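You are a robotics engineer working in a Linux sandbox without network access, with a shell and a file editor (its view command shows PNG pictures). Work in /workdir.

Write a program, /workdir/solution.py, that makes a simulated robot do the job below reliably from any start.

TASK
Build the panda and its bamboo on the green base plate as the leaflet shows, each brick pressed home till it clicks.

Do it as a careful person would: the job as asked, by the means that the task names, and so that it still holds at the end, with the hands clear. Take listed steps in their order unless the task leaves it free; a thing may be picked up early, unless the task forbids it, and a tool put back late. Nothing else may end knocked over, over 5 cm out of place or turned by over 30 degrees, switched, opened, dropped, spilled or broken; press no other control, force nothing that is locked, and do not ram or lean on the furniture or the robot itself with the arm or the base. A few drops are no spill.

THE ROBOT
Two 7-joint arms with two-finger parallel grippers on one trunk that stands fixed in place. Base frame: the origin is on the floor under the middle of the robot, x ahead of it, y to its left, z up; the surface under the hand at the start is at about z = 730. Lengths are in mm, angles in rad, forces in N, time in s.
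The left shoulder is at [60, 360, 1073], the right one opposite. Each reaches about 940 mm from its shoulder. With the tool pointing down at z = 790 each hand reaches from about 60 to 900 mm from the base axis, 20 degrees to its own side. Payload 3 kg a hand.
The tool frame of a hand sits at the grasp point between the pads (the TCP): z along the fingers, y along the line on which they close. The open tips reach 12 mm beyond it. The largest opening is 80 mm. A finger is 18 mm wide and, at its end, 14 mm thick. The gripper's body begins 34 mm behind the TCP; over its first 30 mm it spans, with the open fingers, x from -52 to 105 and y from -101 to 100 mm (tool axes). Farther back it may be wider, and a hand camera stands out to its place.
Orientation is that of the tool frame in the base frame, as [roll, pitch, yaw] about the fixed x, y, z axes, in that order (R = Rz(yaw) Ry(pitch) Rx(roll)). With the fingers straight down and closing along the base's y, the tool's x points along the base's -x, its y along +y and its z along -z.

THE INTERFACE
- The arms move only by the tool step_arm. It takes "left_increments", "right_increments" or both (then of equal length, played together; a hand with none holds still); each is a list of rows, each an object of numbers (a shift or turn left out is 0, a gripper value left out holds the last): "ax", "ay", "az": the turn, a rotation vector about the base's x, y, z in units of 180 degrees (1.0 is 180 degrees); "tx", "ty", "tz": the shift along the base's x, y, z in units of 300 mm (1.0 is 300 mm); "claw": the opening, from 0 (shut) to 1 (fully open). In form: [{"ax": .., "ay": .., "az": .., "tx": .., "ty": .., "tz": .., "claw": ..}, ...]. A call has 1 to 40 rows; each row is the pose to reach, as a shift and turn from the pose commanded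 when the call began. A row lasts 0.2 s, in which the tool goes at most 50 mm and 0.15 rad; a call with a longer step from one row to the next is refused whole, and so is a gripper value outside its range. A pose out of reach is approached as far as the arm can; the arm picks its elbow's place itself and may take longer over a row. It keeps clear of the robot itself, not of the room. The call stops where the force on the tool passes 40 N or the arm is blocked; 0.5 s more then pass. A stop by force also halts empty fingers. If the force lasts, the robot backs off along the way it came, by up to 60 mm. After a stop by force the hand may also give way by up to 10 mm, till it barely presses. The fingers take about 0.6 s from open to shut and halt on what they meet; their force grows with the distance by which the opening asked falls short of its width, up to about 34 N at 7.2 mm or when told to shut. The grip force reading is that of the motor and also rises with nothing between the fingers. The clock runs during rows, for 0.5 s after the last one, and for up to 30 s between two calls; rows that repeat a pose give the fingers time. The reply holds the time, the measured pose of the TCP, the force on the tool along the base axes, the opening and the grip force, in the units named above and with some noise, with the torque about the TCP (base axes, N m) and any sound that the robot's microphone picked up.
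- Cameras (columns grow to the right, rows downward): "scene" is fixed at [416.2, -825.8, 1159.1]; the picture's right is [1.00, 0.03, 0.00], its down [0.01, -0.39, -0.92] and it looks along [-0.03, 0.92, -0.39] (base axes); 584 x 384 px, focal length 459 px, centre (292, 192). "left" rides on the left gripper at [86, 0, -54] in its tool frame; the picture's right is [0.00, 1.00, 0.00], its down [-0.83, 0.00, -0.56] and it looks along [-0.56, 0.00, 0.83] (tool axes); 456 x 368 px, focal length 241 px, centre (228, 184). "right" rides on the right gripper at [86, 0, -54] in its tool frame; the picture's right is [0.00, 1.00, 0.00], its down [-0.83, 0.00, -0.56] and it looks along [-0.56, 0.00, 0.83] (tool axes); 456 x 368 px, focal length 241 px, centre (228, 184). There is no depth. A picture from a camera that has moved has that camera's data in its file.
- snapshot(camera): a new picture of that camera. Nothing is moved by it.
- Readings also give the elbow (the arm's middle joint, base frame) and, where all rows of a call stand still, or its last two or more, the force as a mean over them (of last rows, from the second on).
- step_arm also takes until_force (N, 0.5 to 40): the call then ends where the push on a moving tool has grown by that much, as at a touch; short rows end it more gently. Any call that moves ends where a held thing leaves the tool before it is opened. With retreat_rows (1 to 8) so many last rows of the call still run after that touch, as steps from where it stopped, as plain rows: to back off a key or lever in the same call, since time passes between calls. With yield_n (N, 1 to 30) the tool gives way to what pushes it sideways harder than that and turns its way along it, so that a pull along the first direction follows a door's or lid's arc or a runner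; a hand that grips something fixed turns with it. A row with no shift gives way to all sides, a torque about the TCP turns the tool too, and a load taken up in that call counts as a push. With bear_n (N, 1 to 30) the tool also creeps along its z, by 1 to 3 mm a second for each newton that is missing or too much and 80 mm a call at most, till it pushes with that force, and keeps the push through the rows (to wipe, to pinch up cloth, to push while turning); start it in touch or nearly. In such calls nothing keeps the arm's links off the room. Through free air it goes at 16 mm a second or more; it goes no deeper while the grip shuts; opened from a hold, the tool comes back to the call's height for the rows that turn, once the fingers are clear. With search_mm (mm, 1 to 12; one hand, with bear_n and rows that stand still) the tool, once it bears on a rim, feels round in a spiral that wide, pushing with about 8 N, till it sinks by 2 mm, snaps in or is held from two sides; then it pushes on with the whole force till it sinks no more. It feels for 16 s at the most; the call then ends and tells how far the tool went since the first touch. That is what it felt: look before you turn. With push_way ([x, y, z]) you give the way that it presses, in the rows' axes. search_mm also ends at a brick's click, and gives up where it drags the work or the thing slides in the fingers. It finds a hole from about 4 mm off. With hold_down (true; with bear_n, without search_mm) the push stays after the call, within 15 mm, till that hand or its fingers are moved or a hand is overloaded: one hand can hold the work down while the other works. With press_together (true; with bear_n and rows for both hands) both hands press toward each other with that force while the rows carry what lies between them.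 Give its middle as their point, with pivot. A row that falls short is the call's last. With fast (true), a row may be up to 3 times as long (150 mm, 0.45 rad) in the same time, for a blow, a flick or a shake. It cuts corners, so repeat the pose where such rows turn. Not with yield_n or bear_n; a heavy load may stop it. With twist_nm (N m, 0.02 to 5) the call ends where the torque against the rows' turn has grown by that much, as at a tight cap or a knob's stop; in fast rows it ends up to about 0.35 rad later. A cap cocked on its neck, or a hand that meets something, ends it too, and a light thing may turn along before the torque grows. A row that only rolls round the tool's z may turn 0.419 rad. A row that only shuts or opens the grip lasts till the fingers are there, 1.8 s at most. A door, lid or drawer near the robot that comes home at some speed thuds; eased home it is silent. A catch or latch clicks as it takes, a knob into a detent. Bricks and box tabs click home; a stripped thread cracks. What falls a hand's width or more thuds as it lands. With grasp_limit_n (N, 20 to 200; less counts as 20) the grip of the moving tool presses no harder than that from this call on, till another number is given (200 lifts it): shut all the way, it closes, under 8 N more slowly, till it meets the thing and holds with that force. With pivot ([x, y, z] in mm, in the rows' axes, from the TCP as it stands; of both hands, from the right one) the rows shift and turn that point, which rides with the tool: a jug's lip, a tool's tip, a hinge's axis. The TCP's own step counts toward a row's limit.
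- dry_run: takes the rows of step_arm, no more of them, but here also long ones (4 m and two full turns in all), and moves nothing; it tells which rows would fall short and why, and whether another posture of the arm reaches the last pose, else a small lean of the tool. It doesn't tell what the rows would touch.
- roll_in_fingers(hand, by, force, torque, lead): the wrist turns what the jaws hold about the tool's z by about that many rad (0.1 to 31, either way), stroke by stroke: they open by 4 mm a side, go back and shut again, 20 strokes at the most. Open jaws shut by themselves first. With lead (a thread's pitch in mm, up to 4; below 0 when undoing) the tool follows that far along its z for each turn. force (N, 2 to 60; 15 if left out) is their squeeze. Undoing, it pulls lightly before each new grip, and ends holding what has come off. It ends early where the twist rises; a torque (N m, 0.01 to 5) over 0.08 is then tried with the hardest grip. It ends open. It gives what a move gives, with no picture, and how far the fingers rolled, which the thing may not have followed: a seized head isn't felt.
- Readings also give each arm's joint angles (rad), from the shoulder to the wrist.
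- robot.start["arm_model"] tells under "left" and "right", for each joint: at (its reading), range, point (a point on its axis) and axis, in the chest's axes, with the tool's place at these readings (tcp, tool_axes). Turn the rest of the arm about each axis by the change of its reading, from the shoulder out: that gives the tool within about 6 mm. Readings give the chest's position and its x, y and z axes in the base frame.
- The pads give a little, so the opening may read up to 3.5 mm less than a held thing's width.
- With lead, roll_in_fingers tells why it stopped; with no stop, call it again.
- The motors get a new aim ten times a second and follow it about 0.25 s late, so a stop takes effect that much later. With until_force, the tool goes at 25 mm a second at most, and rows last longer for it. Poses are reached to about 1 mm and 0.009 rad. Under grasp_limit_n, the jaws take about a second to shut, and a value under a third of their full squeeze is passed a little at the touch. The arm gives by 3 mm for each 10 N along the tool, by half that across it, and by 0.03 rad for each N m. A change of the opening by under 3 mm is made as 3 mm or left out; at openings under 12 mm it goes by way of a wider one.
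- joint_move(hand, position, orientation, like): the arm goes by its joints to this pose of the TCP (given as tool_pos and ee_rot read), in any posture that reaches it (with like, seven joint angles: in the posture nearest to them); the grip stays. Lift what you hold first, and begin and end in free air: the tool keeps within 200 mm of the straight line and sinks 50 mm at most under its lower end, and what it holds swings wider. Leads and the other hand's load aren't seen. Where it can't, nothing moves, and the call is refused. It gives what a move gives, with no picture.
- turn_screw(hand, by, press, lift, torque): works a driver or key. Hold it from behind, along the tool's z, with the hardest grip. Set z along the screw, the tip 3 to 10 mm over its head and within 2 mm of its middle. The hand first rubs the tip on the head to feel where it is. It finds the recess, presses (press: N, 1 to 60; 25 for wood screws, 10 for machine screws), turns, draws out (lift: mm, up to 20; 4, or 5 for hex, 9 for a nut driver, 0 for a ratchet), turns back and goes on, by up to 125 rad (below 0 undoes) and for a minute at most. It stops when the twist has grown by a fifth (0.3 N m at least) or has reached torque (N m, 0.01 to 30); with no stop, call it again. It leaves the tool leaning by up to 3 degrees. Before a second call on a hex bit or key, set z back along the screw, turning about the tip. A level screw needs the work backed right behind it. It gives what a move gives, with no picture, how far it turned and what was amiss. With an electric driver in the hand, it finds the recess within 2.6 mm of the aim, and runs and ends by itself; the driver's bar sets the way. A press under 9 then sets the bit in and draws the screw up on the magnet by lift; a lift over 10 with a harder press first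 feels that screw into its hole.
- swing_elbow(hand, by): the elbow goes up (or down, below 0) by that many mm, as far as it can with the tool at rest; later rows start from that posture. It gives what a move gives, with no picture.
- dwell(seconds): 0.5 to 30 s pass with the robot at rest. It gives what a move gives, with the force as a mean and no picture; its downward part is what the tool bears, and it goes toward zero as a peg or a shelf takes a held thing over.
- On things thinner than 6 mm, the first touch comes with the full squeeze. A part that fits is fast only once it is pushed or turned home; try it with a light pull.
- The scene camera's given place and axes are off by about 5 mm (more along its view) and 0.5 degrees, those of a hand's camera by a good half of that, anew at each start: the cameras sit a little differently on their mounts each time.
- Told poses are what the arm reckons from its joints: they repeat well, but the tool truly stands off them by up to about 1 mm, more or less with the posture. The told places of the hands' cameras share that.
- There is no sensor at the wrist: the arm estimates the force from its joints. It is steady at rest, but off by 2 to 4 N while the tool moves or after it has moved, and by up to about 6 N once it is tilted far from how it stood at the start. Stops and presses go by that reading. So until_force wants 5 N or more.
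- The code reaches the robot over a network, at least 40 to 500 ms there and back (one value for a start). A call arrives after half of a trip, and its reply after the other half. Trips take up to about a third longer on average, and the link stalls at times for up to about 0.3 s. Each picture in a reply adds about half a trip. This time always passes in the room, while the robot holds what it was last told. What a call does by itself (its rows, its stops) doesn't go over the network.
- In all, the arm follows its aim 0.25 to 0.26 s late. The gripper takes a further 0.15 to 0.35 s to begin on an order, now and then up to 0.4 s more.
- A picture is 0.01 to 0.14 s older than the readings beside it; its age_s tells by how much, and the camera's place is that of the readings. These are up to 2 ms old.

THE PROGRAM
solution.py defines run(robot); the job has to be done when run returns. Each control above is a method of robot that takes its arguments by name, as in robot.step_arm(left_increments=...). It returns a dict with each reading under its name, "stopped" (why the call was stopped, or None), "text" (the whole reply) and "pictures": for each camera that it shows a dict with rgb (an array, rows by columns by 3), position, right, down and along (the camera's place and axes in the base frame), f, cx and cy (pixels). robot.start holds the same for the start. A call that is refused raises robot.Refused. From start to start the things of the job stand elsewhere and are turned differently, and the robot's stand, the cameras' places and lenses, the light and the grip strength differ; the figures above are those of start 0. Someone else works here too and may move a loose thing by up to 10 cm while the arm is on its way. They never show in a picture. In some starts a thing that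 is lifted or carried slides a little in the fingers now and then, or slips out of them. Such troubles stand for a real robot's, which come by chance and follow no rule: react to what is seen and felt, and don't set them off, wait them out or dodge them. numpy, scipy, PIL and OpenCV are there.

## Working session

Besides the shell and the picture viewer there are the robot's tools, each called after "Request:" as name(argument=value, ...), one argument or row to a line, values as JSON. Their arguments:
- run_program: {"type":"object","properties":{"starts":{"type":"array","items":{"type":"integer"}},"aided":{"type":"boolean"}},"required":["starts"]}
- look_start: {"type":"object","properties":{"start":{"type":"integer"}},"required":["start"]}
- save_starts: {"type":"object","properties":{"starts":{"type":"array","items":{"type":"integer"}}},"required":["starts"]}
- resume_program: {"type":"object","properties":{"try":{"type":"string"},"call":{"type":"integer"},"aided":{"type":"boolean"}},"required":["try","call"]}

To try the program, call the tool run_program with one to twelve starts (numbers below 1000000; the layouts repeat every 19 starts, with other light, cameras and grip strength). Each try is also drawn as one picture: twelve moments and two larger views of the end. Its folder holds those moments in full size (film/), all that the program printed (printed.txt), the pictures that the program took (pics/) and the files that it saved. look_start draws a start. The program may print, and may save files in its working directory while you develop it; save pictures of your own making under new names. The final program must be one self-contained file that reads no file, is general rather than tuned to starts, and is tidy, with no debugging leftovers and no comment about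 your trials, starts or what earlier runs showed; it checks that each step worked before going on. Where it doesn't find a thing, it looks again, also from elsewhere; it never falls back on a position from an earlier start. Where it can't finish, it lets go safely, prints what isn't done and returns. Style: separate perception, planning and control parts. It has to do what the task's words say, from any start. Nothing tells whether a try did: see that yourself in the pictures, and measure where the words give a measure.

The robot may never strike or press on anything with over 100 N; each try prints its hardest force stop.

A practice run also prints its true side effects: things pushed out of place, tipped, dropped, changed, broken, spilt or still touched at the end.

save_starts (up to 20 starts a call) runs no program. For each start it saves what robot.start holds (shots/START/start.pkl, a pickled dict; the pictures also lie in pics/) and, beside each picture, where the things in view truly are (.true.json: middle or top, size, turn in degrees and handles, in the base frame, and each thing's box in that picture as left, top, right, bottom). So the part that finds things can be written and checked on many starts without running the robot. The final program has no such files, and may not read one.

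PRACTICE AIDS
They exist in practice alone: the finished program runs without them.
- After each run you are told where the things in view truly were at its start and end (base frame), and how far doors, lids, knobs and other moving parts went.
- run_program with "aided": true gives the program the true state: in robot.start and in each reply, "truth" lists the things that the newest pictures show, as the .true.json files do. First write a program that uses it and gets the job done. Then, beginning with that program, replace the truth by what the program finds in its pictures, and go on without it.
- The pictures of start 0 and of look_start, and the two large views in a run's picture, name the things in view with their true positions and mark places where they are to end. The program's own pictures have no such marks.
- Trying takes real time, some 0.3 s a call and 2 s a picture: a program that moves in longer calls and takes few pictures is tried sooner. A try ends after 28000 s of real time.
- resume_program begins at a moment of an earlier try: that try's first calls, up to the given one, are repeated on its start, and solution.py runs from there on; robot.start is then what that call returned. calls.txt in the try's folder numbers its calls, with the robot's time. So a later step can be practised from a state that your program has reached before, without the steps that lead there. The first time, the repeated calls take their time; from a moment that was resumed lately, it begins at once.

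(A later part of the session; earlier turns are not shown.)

View /workdir/v/ends.png

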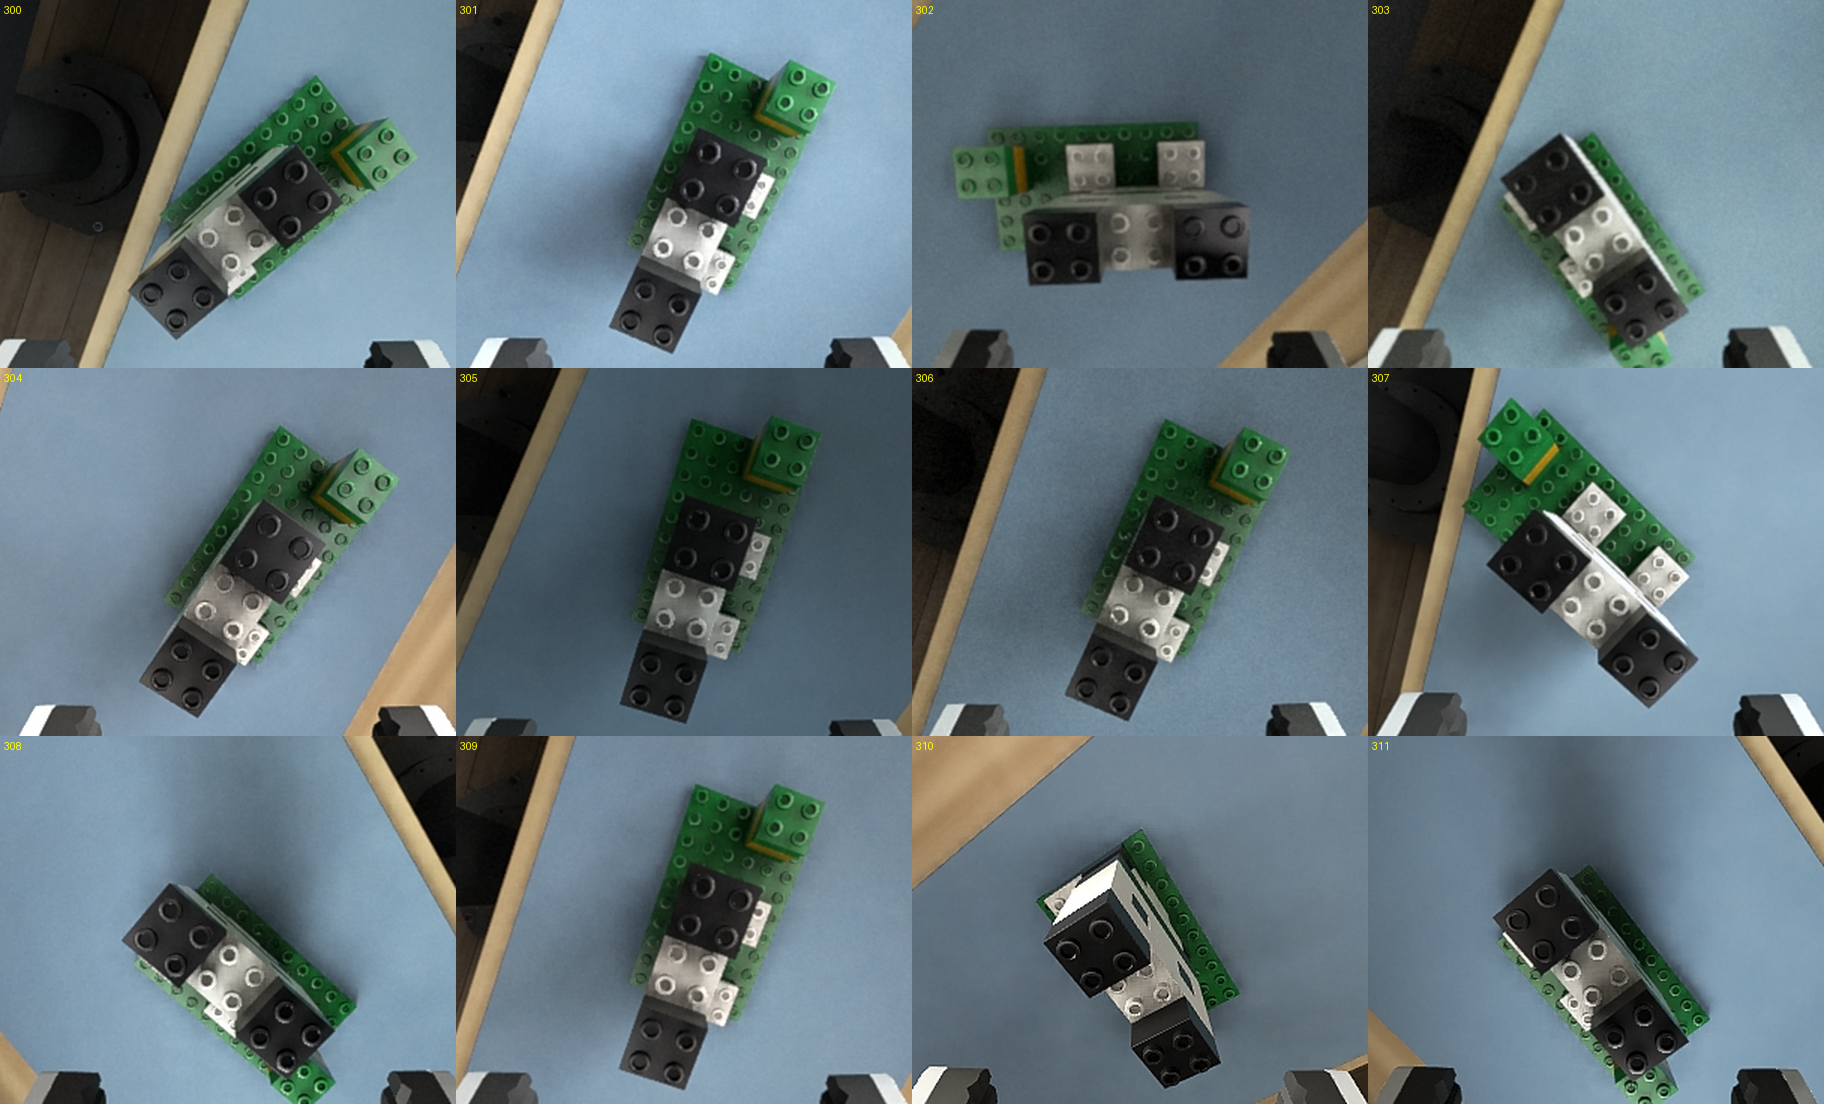

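```bash
cd /workdir && rm -f v/*.png; python3 - <<'E'
from PIL import Image, ImageDraw
import glob
names=['344','349','359','364','374','386','391','402','408','416','438','458']
W,H=456,368
sheet=Image.new('RGB',(W*4,H*3))
for i,n in enumerate(names):
    p=glob.glob(f'runs/049_start301/pics/{n}_*.png')[0]
    im=Image.open(p).convert('RGB')
    ImageDraw.Draw(im).text((4,4),n,fill=(255,255,0))
    sheet.paste(im,(i%4*W,i//4*H))
sheet.save('v/m.png')
E
sed -n 355,440p runs/049_start301/calls.txt | awk '{printf "%s:%s:%s ", $1,$2,substr($4,1,2)}'; cat debug.py | head -150
```

```text
355:537.5:st 356:540.4:st 357:541.5:st 358:542.3:st 359:543.5:st 360:543.6:dr 361:546.6:st 362:546.7:sn 363:549.6:st 364:550.8:st 365:550.9:dr 366:553.9:st 367:554.0:sn 368:555.9:st 369:559.4:st 370:561.0:st 371:561.8:st 372:562.5:st 373:563.4:st 374:564.4:st 375:564.5:sn 376:566.2:st 377:567.0:st 378:568.3:st 379:569.3:st 380:571.1:st 381:572.9:st 382:576.3:st 383:577.6:st 384:578.4:st 385:580.6:st 386:582.3:st 387:585.7:st 388:587.1:st 389:587.9:st 390:590.0:st 391:591.7:st 392:595.1:st 393:596.5:st 394:596.6:dr 395:598.8:st 396:598.9:sn 397:599.4:dr 398:601.6:st 399:603.6:st 400:605.4:st 401:608.8:st 402:610.2:st 403:611.0:st 404:613.3:st 405:615.1:st 406:618.5:st 407:619.8:st 408:620.6:st 409:622.7:st 410:624.5:st 411:627.8:st 412:629.2:st 413:632.0:dr 414:633.8:st 415:633.9:sn 416:636.8:st 417:638.5:st 418:638.6:dr 419:641.3:st 420:641.4:sn 421:643.9:st 422:647.4:st 423:647.4:sn 424:648.8:st 425:649.6:st 426:651.0:st 427:651.8:st 428:654.0:st 429:655.7:st 430:659.1:st 431:660.5:st 432:660.6:dr 433:662.8:st 434:662.9:sn 435:663.4:dr 436:665.6:st 437:667.8:st 438:669.5:st 439:672.9:st 440:674.3:st 

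# ---------------- development logging (not part of the final program) ----------------
import pickle, sys, time, zlib
np.set_printoptions(precision=1, suppress=True, linewidth=200)
_K = np.array([1, 1, 1, 1e3, 1e3, 1e3])
_S = dict(t=0, views=[], b=None, calls=0, ctx=None)
_LOG = open('log.txt', 'w')
def log(*a):
    print('%6.1f' % _S['t'], *a, file=_LOG); _LOG.flush()
def _wrap(owner, name, after):
    f = owner[name] if isinstance(owner, dict) else getattr(owner, name)
    def g(*a, **k):
        r = f(*a, **k); after(r, *a, **k); return r
    owner.__setitem__(name, g) if isinstance(owner, dict) else setattr(owner, name, g)
def _read(arm, reply):
    _S['t'] = reply['time']
    if _S.get('t0') == 0: _S['t0'] = _S['t']
    if _S['t'] > _S.get('t0', 1e9) + _S.get('patience', 420): raise SystemExit('seat takes too long')
    if reply.get('heard'): log('   HEARD', reply['heard'])
    if reply.get('heard') and 'pop' in reply['heard']: log('   text', [l for l in reply['text'].split('\n') if 'pop' in l or 'click' in l])
    if reply.get('stopped') and 'as much as was asked' not in reply['stopped']: log('   STOP', reply['stopped'][:200])
_read0 = Arm.read
Arm.read = lambda a, r: (_read(a, r), _read0(a, r))[1]
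def _look(v, arm):
    sc = _S['b'].scene
    v.n = len(_S['views']); _S['views'].append(v.n)
    with open('views.pkl', 'ab') as f:
        pickle.dump(dict(n=v.n, png=cv2.imencode('.png', v.rgb)[1], f=v.focal, cx=v.centre[0] + .5, cy=v.centre[1] + .5, tool=v.tool, mount=arm.mount, opening=arm.opening, side=arm.side,
            by=sys._getframe(2).f_code.co_name, kind=arm.kind and arm.kind.name, held=arm.held, plate=sc.plate, seats=len(sc.seats), level=sc.level, tint=arm.tint, t=_S['t']), f)
_wrap(Arm, 'look', _look)
_wrap(Arm, 'reaches', lambda r, arm, *g: r or log('   unreachable', arm.side, [(x[:3, 3], round(np.degrees(unwound(arm, x)[6] - easy_yaw(arm, x[:3, 3]))), round(180 - np.degrees(tilt_of(x))), round(float(strain(arm, x)), 1)) for x in g], _S.get('text', '')[27:150]))
def _feel(r, arm, targets, step, force, opening=None):
    target = targets[-1]
    log('   feel', force, 'touch' if r else 'free', 'left', (arm.tool - target)[:3, 3], 'F', arm.force, 'w', arm.opening, *_rel(arm))
def _rel(arm):
    if arm.kind and _S['ctx'] is not None:
        d = inverse(_S['fit'] @ seat_pose(_S['ctx'])) @ arm.tool @ arm.held
        if np.abs(d[:3, 3]).max() < 50:
            R = _S['fit'] @ seat_pose(_S['ctx']); R = flat_pose(0, 0, 0, yaw_of(arm.tool))[:3, :3].T @ R[:3, :3]
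            return 'rel', R @ d[:3, 3], np.r_[(R @ d[:3, 2])[:2], wrapped(yaw_of(d), np.pi / 2)] * 1e3
    return ()
_wrap(Arm, 'feel_along', _feel)
_wrap(Arm, 'set_fingers', lambda r, arm, o: log('   fingers', o, arm.opening))
_wrap(Arm, 'follow', lambda r, arm, path, opening=None: r or log('   SHORT', arm.side, difference(arm.tool, path[-1]) * _K, arm.tool[:3, 3]))
G = globals()
_wrap(G, 'identify_loose', lambda s, v, m, t, b: log(' #%d identify' % v.n, b.kind.name, '->', *([s.kind.name if s.kind != b.kind else '', s.pose[:3, 3], difference(s.pose, b.pose) * _K] if s else ['NONE'])))
_wrap(G, 'locate_held', lambda f, v, k, h: log(' #%d held' % v.n, '%.2f' % f.support, difference(inverse(v.tool) @ f.pose, h) * _K))
def _build(f, v, seats, plate, *a, **k):
    if f: _S['fit'] = f.pose
    log(' #%d build' % v.n, f and '%.2f' % f.support, f and difference(f.pose, plate) * _K)
_locate_build0 = locate_build
_wrap(G, 'locate_build', _build)
_wrap(G, 'solve_mount', lambda r, shots, m, l: log('mount', [round(f.support, 2) for _, f in shots], difference(inverse(m) @ r[0], np.eye(4)) * _K, r[1][:3, 3], np.degrees(yaw_of(r[1])), 'discord %.1f' % r[2]))
_wrap(Scene, 'upright_bricks', lambda r, sc, looks: log('stock', len(r), 'of', 19 - len(sc.seats), *['%s(%d %d %d q%.1f%s)' % (b.kind.name[0].upper() + b.kind.name[-9:-6] + 'p' * (b.kind.height < 9), *b.pose[:3, 3], b.quality, ' t%d' % np.degrees(tilt_of(b.pose)) if is_aslant(b.pose) else '') for b in r]))
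_wrap(Builder, 'choose_move', lambda r, b, seat: r and log(' move', r.arm.side, r.brick.kind.name, 'direct' if r.place is not None else 'RELOCATE', r.pick[:3, 3], 'w', r.width, 'lean', round(180 - np.degrees(tilt_of(r.pick))), 'up', r.up))
_wrap(Builder, 'explore', lambda r, b: pickle.dump(b.scene.table.__dict__ | {'places': None, '_widened': {}}, open('table.pkl', 'wb')))
_fit_brick = Builder.fill
def _state(b):
    sc = b.scene
    return dict(calls=_S['calls'], arms=[{k: getattr(a, k) for k in ('side', 'sign', 'shoulder', 'aim', 'mount', 'tint', 'parked')} for a in b.arms],
        tools=[a.tool for a in b.arms], openings=[a.opening for a in b.arms], level=sc.level, plate=sc.plate, seats=len(sc.seats),
        loose=[[(s.kind.name, s.pose, s.quality) for s in x.sightings.values()] for x in sc.loose])
def _fb(self, seat):
    pickle.dump(_state(self), open('state%d.pkl' % LEAFLET.index(seat), 'wb')); _S['setbacks'] = 0
    _S['t0'] = _S['t']; _S['ctx'] = seat; _S['fit'] = self.scene.plate; log('== seat', LEAFLET.index(seat), seat.kind.name, 'cpu %.0f' % time.process_time(), time.strftime('%H:%M:%S'), 'call', _S['calls']); _fit_brick(self, seat)
Builder.fill = _fb
_init = Setback.__init__
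def _sb(self, m):
    log('SETBACK', m); _init(self, m); _S['setbacks'] = _S.get('setbacks', 0) + 1
    if _S['setbacks'] > _S.get('limit', 6): raise SystemExit('too many setbacks')
Setback.__init__ = _sb
_binit = Builder.__init__
class _Counted:
    def __init__(self, robot): self._r = robot
    def __getattr__(self, name):
        f = getattr(self._r, name)
        if name in ('start', 'Refused'): return f
        def g(*a, **k):
            _S['calls'] += 1; r = f(*a, **k); _S['text'] = r['text']
            if name == 'step_arm' and 'out of reach' in r['text']: log('   REACH', [l for l in r['text'].split('\n') if 'out of reach' in l][0][:400].replace('out of reach, approached as far as the arm can', '').replace(' (1 is at the shoulder)', ''))
            if name != 'step_arm' and r.get('heard'): log('   HEARD in', name, r['heard'])
            return r
        return g
def _bi(self, robot): _S['b'] = self; _binit(self, _Counted(robot))
Builder.__init__ = _bi
def _played(r, arm, poses, opening=None, **k):
    if sys._getframe(2).f_code.co_name in ('press_held', 'lower_onto') or 'bear_n' in k or (sys._getframe(2).f_code.co_name == 'knead' and len(poses) == 6): log('   ', sys._getframe(2).f_code.co_name.replace('knead', 'bear' if 'bear_n' in k else 'ramp'), arm.force, *_rel(arm))
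_wrap(Arm, 'play', _played)
_wrap(G, 'search_build', lambda f, v, s, p, h=None: log(' #%d SEARCH' % v.n, f and difference(f.pose, p) * _K))
_wrap(Builder, 'pick', lambda r, b, m: _S.__setitem__('picked', m.arm.held))
_wrap(Scene, 'stray_places', lambda r, sc, looks, kind, near, reach: log(' strays', kind.name, [v.n for v, _ in looks], 'near', near, reach, *r[:5]))
_wrap(G, 'locate_stray', lambda r, looks, kind, place, tilt, could: log('  stray fit', kind.name, place, r and ('%.2f' % r.quality, middle_of(kind, r.pose), 'z', r.pose[:3, 2] * 10)))
_wrap(Scout, 'examine', lambda r, b, kind, place, on_build=False: log(' EXAMINE', r, on_build))
_wrap(G, 'hangs', lambda r, v, *a: log(' #%d HANGS' % v.n, r))
_wrap(Builder, 'press_with_fingertips', lambda r, b, arm, seat, extra: r is None or log('   tipheight %.1f' % r, LEAFLET.index(seat), extra, 'owed', b.clicks_owed()))
_wrap(Arm, 'knead', lambda r, arm, touch, give, force, shift=(): log('   knead', force, 'h %.1f' % r, (arm.tool - arm.aim)[:3, 3], 'lean', round(180 - np.degrees(tilt_of(touch))), *shift))
_wrap(G, 'panda_lean', lambda r, v, s, p, h=None: (h is None or np.linalg.norm(r) > .7) and log(' #%d LEAN' % v.n, (r @ p[:3, :3])[:2]))
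_wrap(G, 'soon_shut_in', lambda r, sc, arms: r and log('   SHUTIN', [(b.kind.name, b.pose[:2, 3]) for b in r]))
_wrap(G, 'laying', lambda r, kind, held, width, up: log('   laying', up, r[1], 'lean', round(180 - np.degrees(tilt_of(r[0]))), (r[0] @ held)[:3, 2] * 10))
_build0 = Builder.build
def _build1(b):
    try: _build0(b)
    except Exception:
        import traceback; log('CRASH', traceback.format_exc()); print(traceback.format_exc()[-600:]); raise
    log('== seat 19 end 2x2 x')
Builder.build = _build1

_mb0 = Builder.move_build
def _mb1(b, place):
    before = b.scene.plate; log(' BUILDMOVE begins', apply(inverse(before), place)); _mb0(b, place); log(' BUILDMOVE', (b.scene.plate - before)[:3, 3], 'fruitless', b.fruitless)
Builder.move_build = _mb1
```

View /workdir/v/m.png

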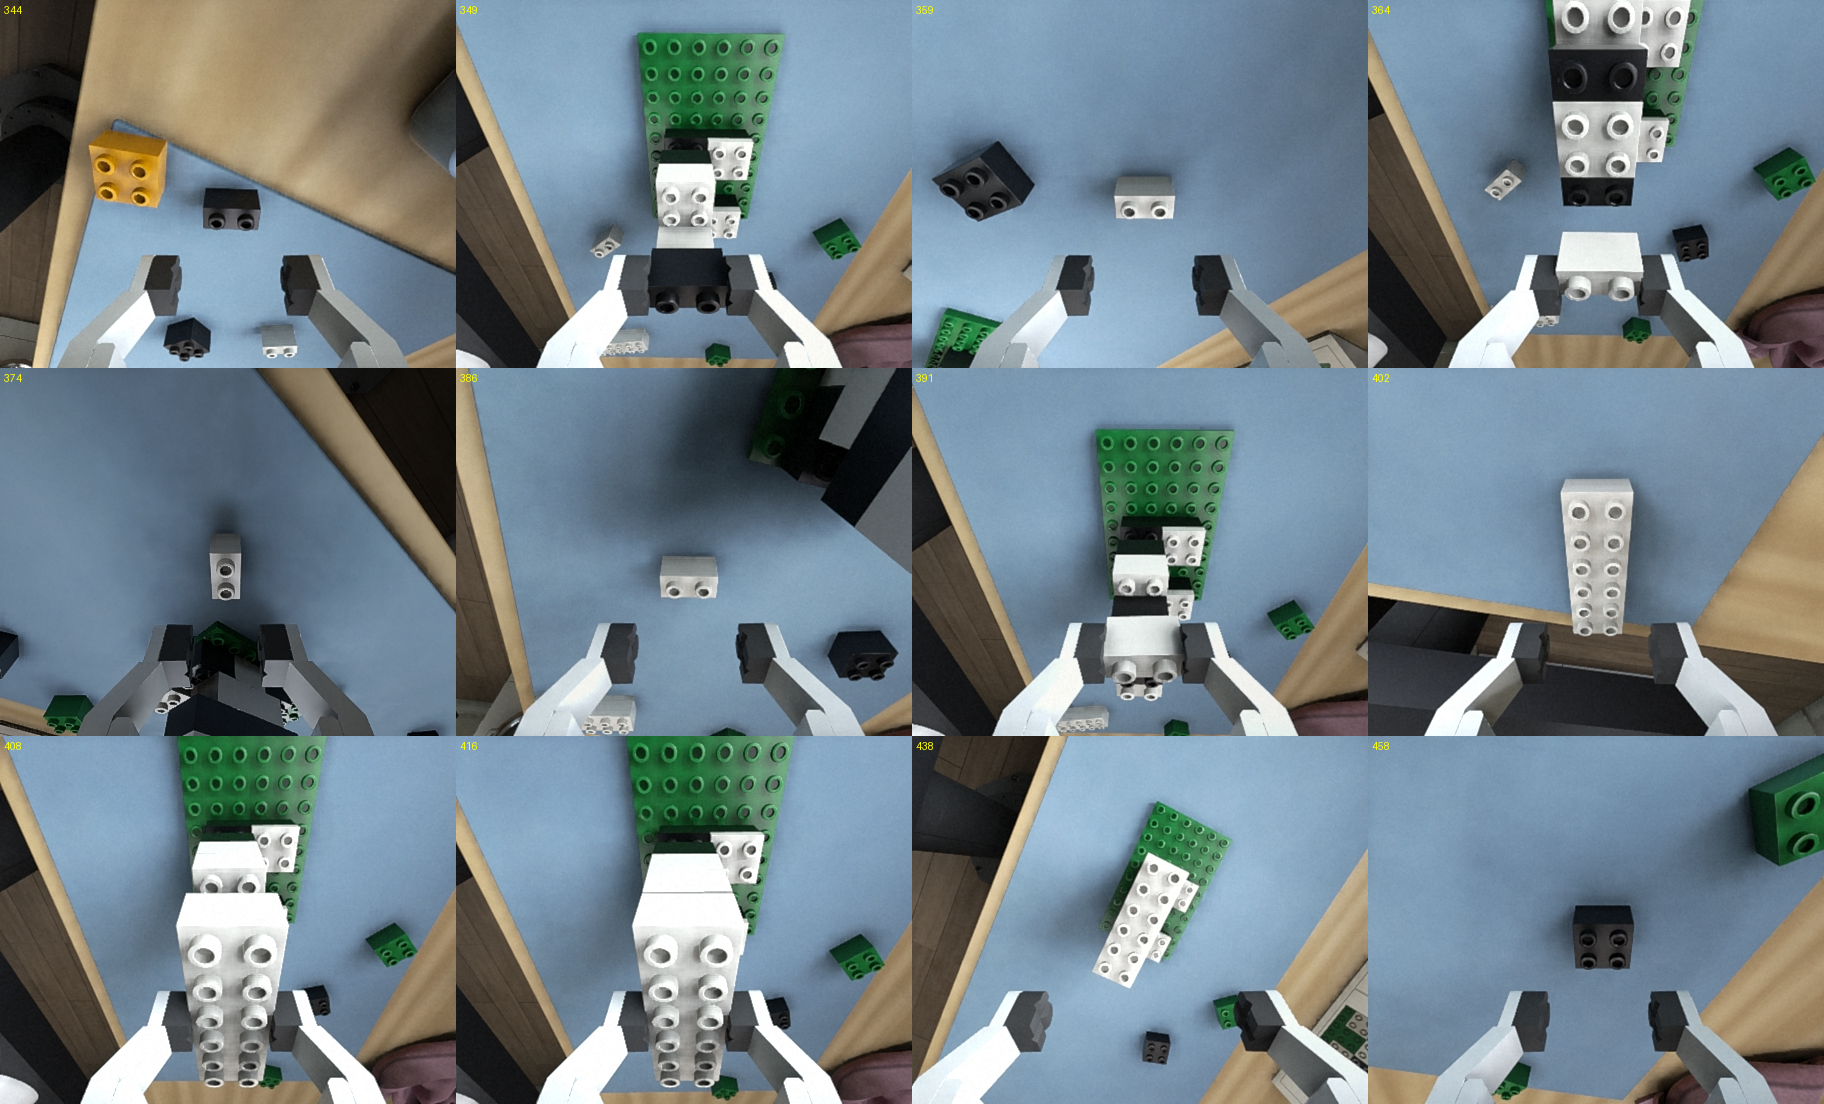

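```bash
cd /workdir && ./mk.sh && sed -n '/^def pressing_ways/,/^def /p;/^def slant_of/,/^def /p;/^def studs_under/,/^def /p' src/i_grips.py
```

```text
def pressing_ways(scene, seat, arm):
    """Lists of poses in which the shut fingers rest on a seated brick, one spot after the other; the best list first.

    Leaning fingers touch with one edge, so they take each row of studs in turn.
    """
    room, options = Room(scene), []
    top = raised(scene.plate @ seat_pose(seat), seat.kind.height + STUD_HEIGHT)
    end = (seat.kind.length - 2) * PITCH / 4       # a push farther out would lever the other end up
    for yaw, lean in product(np.arange(4) * np.pi / 2, np.radians((0, -12, -21, 15))):
        rotation = hand_rotation(yaw, lean)
        edge = rotation @ (-np.sign(lean) * FINGER_WIDTH / 2, 0, TIP_REACH)
        tools = [top @ pose((along + row * np.cos(yaw), row * np.sin(yaw), 0) - edge, rotation)
                 for along in ((0, end, -end) if end > 0 else (0,)) for row in ((7, -7) if lean else (0,))]
        free = [tool for tool in tools if strain(arm, tool) < np.inf and room.admits(raised(tool, 2), 0, 0)]
        if free:
            cost = 2 * (1 - len(free) / len(tools)) + 2 * abs(lean) + strain(arm, free[0]) + travel_cost(arm, arm.tool, free[0])
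            options.append((cost, free))
    return [tools for _, tools in sorted(options, key=lambda option: option[0])]


def slant_of(scene, seat, touch):
def slant_of(scene, seat, touch):
    """The sideways shift of aim for each N of a push on the panda's body, so that the push doesn't lever a joint open.

    It makes the push point at the panda's foot and a little behind it; that way the base plate tips before a joint gives.
    """
    if seat not in PANDA_BODY[1:]:
        return np.zeros(3)
    return (apply(scene.plate @ seat_pose(PANDA_BODY[0]), (0, 12, 0)) - touch[:3, 3]) * (1, 1, 0) / 650


def best_front(scene, arms):
def studs_under(seat):
    """How many studs go into the brick on this seat."""
    block = seat_block(seat)
    studs = edge_model(build_blocks(LEAFLET[:LEAFLET.index(seat)])).studs - (block.x, block.y, block.z)
    return int((np.abs(studs) < (block.columns * PITCH / 2, block.rows * PITCH / 2, 1)).all(1).sum())


def squared_in_fingers(kind, held):
```

Request:
run_program(
  starts=[301,320,339,358],
  aided=false,
)

```text
start 301: the program ran to its end; ended at 782 s after 540 calls; force stops 0; side effects: none; picture: runs/050_start301/film.png
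truly, at the start (base frame, mm): green base plate middle [505.0, 87.0, 741.0], turned 91.0 degrees; white two-by-two brick middle [572.0, 517.0, 748.0], turned -6.0 degrees; black two-by-four brick middle [514.0, 232.0, 748.0], turned 79.0 degrees; black two-by-four brick middle [375.0, 74.0, 748.0], turned 152.0 degrees; white two-by-two building plate middle [679.0, 133.0, 741.0], turned -179.0 degrees; white two-by-two building plate middle [476.0, 408.0, 741.0], turned -6.0 degrees; white two-by-four brick middle [675.0, 503.0, 748.0], turned -93.0 degrees; black two-by-six brick middle [607.0, 121.0, 748.0], turned 72.0 degrees; white two-by-six brick middle [385.0, -255.0, 748.0], turned -167.0 degrees; white two-by-two brick middle [556.0, -223.0, 748.0], turned 163.0 degrees; black one-by-two brick middle [407.0, 504.0, 748.0], turned 25.0 degrees; black one-by-two brick middle [663.0, 257.0, 748.0], turned -166.0 degrees; white one-by-two brick middle [324.0, 10.0, 746.0], turned 42.0 degrees; white one-by-two brick middle [524.0, 381.0, 748.0], turned 34.0 degrees; white two-by-six brick middle [644.0, -227.0, 748.0], turned 122.0 degrees; black two-by-two brick middle [587.0, -102.0, 748.0], turned -163.0 degrees
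truly, at the end (base frame, mm): green base plate middle [499.0, 88.0, 741.0], turned 92.0 degrees; black two-by-four brick middle [501.0, 24.0, 754.0], turned -178.0 degrees; white two-by-two building plate middle [517.0, 25.0, 767.0], turned -178.0 degrees; white two-by-two building plate middle [515.0, 89.0, 767.0], turned 2.0 degrees; black two-by-six brick middle [484.0, 55.0, 792.0], turned 92.0 degrees; white two-by-six brick middle [483.0, 56.0, 850.0], turned -88.0 degrees; white two-by-six brick middle [483.0, 56.0, 812.0], turned 92.0 degrees; black two-by-two brick middle [484.0, 24.0, 869.0], turned -178.0 degrees; black two-by-two brick middle [482.0, 88.0, 869.0], turned 2.0 degrees; green two-by-two brick middle [512.0, 153.0, 754.0], turned 92.0 degrees; yellow two-by-two brick middle [512.0, 153.0, 773.0], turned -88.0 degrees; green two-by-two brick middle [512.0, 153.0, 793.0], turned -88.0 degrees; yellow sock middle [555.0, 644.0, 755.0], its own corners (two of the hem, then the upper outer ends) [[576.0, 673.0, 737.0], [547.0, 596.0, 738.0], [561.0, 597.0, 746.0], [499.0, 619.0, 752.0]], the middle of its top edge [552.0, 671.0, 762.0], 31% lying open; blue sock tray middle [560.0, 675.0, 750.0], turned 90.0 degrees; yellow sock middle [561.0, 722.0, 753.0], its own corners (two of the hem, then the upper outer ends) [[630.0, 725.0, 740.0], [537.0, 751.0, 756.0], [543.0, 715.0, 736.0], [538.0, 674.0, 738.0]], the middle of its top edge [594.0, 712.0, 767.0], 32% lying open

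start 320: the program ran to its end; ended at 673 s after 421 calls; force stops 0; side effects: none; picture: runs/050_start320/film.png
truly, at the start (base frame, mm): green base plate middle [505.0, 87.0, 741.0], turned 91.0 degrees; white two-by-two brick middle [572.0, 517.0, 748.0], turned -6.0 degrees; black two-by-four brick middle [514.0, 232.0, 748.0], turned 79.0 degrees; black two-by-four brick middle [375.0, 74.0, 748.0], turned 152.0 degrees; white two-by-two building plate middle [679.0, 133.0, 741.0], turned -179.0 degrees; white two-by-two building plate middle [476.0, 408.0, 741.0], turned -6.0 degrees; white two-by-four brick middle [675.0, 503.0, 748.0], turned -93.0 degrees; black two-by-six brick middle [607.0, 121.0, 748.0], turned 72.0 degrees; white two-by-six brick middle [385.0, -255.0, 748.0], turned -167.0 degrees; white two-by-two brick middle [556.0, -223.0, 748.0], turned 163.0 degrees; black one-by-two brick middle [407.0, 504.0, 748.0], turned 25.0 degrees; black one-by-two brick middle [663.0, 257.0, 748.0], turned -166.0 degrees; white one-by-two brick middle [324.0, 10.0, 746.0], turned 42.0 degrees; white one-by-two brick middle [524.0, 381.0, 748.0], turned 34.0 degrees; white two-by-six brick middle [644.0, -227.0, 748.0], turned 122.0 degrees; black two-by-two brick middle [587.0, -102.0, 748.0], turned -163.0 degrees
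truly, at the end (base frame, mm): green base plate middle [493.0, 89.0, 741.0], turned 93.0 degrees; white two-by-two brick middle [478.0, 57.0, 831.0], turned -87.0 degrees; black two-by-four brick middle [493.0, 89.0, 754.0], turned 3.0 degrees; black two-by-four brick middle [496.0, 25.0, 754.0], turned -177.0 degrees; white two-by-two building plate middle [512.0, 26.0, 767.0], turned -177.0 degrees; white two-by-two building plate middle [509.0, 90.0, 767.0], turned 3.0 degrees; white two-by-four brick middle [478.0, 57.0, 773.0], turned -87.0 degrees; black two-by-six brick middle [478.0, 56.0, 792.0], turned 93.0 degrees; white two-by-six brick middle [478.0, 57.0, 850.0], turned -88.0 degrees; white two-by-two brick middle [478.0, 56.0, 754.0], turned -177.0 degrees; white two-by-six brick middle [478.0, 57.0, 812.0], turned 93.0 degrees; black two-by-two brick middle [479.0, 25.0, 869.0], turned -178.0 degrees; black two-by-two brick middle [477.0, 89.0, 869.0], turned 2.0 degrees; green two-by-two brick middle [506.0, 154.0, 754.0], turned 92.0 degrees; yellow two-by-two brick middle [506.0, 154.0, 773.0], turned -88.0 degrees; green two-by-two brick middle [506.0, 154.0, 793.0], turned -88.0 degrees

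start 339: the program ran to its end; ended at 722 s after 421 calls; force stops 0; side effects: none; picture: runs/050_start339/film.png
truly, at the start (base frame, mm): green base plate middle [505.0, 87.0, 741.0], turned 91.0 degrees; white two-by-two brick middle [572.0, 517.0, 748.0], turned -6.0 degrees; black two-by-four brick middle [514.0, 232.0, 748.0], turned 79.0 degrees; black two-by-four brick middle [375.0, 74.0, 748.0], turned 152.0 degrees; white two-by-two building plate middle [679.0, 133.0, 741.0], turned -179.0 degrees; white two-by-two building plate middle [476.0, 408.0, 741.0], turned -6.0 degrees; white two-by-four brick middle [675.0, 503.0, 748.0], turned -93.0 degrees; black two-by-six brick middle [607.0, 121.0, 748.0], turned 72.0 degrees; white two-by-six brick middle [385.0, -255.0, 748.0], turned -167.0 degrees; white two-by-two brick middle [556.0, -223.0, 748.0], turned 163.0 degrees; black one-by-two brick middle [407.0, 504.0, 748.0], turned 25.0 degrees; black one-by-two brick middle [663.0, 257.0, 748.0], turned -166.0 degrees; white one-by-two brick middle [324.0, 10.0, 746.0], turned 42.0 degrees; white one-by-two brick middle [524.0, 381.0, 748.0], turned 34.0 degrees; white two-by-six brick middle [644.0, -227.0, 748.0], turned 122.0 degrees; black two-by-two brick middle [587.0, -102.0, 748.0], turned -163.0 degrees
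truly, at the end (base frame, mm): green base plate middle [502.0, 79.0, 741.0], turned 90.0 degrees; white two-by-two brick middle [486.0, 47.0, 831.0], turned -90.0 degrees; black two-by-four brick middle [502.0, 79.0, 754.0], turned 0.0 degrees; black two-by-four brick middle [502.0, 15.0, 754.0], turned -180.0 degrees; white two-by-two building plate middle [518.0, 15.0, 767.0], turned -180.0 degrees; white two-by-two building plate middle [518.0, 79.0, 767.0], turned 0.0 degrees; white two-by-four brick middle [486.0, 47.0, 773.0], turned -90.0 degrees; black two-by-six brick middle [486.0, 47.0, 792.0], turned 90.0 degrees; white two-by-six brick middle [486.0, 47.0, 850.0], turned -90.0 degrees; white two-by-two brick middle [486.0, 47.0, 754.0], turned -180.0 degrees; white two-by-six brick middle [486.0, 47.0, 812.0], turned 90.0 degrees; black two-by-two brick middle [486.0, 15.0, 869.0], turned 180.0 degrees; black two-by-two brick middle [486.0, 79.0, 869.0], turned 0.0 degrees; green two-by-two brick middle [518.0, 143.0, 754.0], turned 90.0 degrees; yellow two-by-two brick middle [518.0, 143.0, 773.0], turned -90.0 degrees; green two-by-two brick middle [518.0, 143.0, 793.0], turned -90.0 degrees

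start 358: the program ran to its end; ended at 832 s after 509 calls; force stops 0; side effects: none; picture: runs/050_start358/film.png
truly, at the start (base frame, mm): green base plate middle [505.0, 86.0, 741.0], turned 91.0 degrees; white two-by-two brick middle [572.0, 517.0, 748.0], turned -6.0 degrees; black two-by-four brick middle [514.0, 232.0, 748.0], turned 79.0 degrees; black two-by-four brick middle [375.0, 74.0, 748.0], turned 152.0 degrees; white two-by-two building plate middle [679.0, 133.0, 741.0], turned -179.0 degrees; white two-by-two building plate middle [476.0, 408.0, 741.0], turned -6.0 degrees; white two-by-four brick middle [675.0, 503.0, 748.0], turned -93.0 degrees; black two-by-six brick middle [607.0, 121.0, 748.0], turned 72.0 degrees; white two-by-six brick middle [385.0, -255.0, 748.0], turned -167.0 degrees; white two-by-two brick middle [556.0, -223.0, 748.0], turned 163.0 degrees; black one-by-two brick middle [407.0, 504.0, 748.0], turned 25.0 degrees; black one-by-two brick middle [663.0, 257.0, 748.0], turned -166.0 degrees; white one-by-two brick middle [324.0, 10.0, 746.0], turned 42.0 degrees; white one-by-two brick middle [524.0, 381.0, 748.0], turned 34.0 degrees; white two-by-six brick middle [644.0, -227.0, 748.0], turned 122.0 degrees; black two-by-two brick middle [587.0, -102.0, 748.0], turned -163.0 degrees
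truly, at the end (base frame, mm): green base plate middle [498.0, 93.0, 741.0], turned 90.0 degrees; black two-by-four brick middle [498.0, 29.0, 754.0], turned 180.0 degrees; white two-by-two building plate middle [514.0, 29.0, 767.0], turned 180.0 degrees; white two-by-two building plate middle [514.0, 93.0, 767.0], turned 0.0 degrees; white two-by-four brick middle [482.0, 61.0, 773.0], turned -90.0 degrees; black two-by-six brick middle [482.0, 61.0, 792.0], turned 90.0 degrees; white two-by-six brick middle [482.0, 61.0, 850.0], turned -90.0 degrees; white one-by-two brick middle [482.0, 21.0, 831.0], turned 0.0 degrees; white two-by-six brick middle [482.0, 61.0, 812.0], turned 90.0 degrees; black two-by-two brick middle [482.0, 29.0, 869.0], turned 180.0 degrees; black two-by-two brick middle [482.0, 93.0, 869.0], turned 0.0 degrees; green two-by-two brick middle [514.0, 156.0, 754.0], turned 90.0 degrees; yellow two-by-two brick middle [514.0, 156.0, 773.0], turned -90.0 degrees; green two-by-two brick middle [514.0, 156.0, 793.0], turned -91.0 degrees; yellow sock middle [555.0, 644.0, 755.0], its own corners (two of the hem, then the upper outer ends) [[577.0, 672.0, 737.0], [548.0, 596.0, 738.0], [561.0, 597.0, 746.0], [499.0, 619.0, 752.0]], the middle of its top edge [552.0, 670.0, 762.0], 31% lying open; blue sock tray middle [560.0, 675.0, 750.0], turned 90.0 degrees
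```

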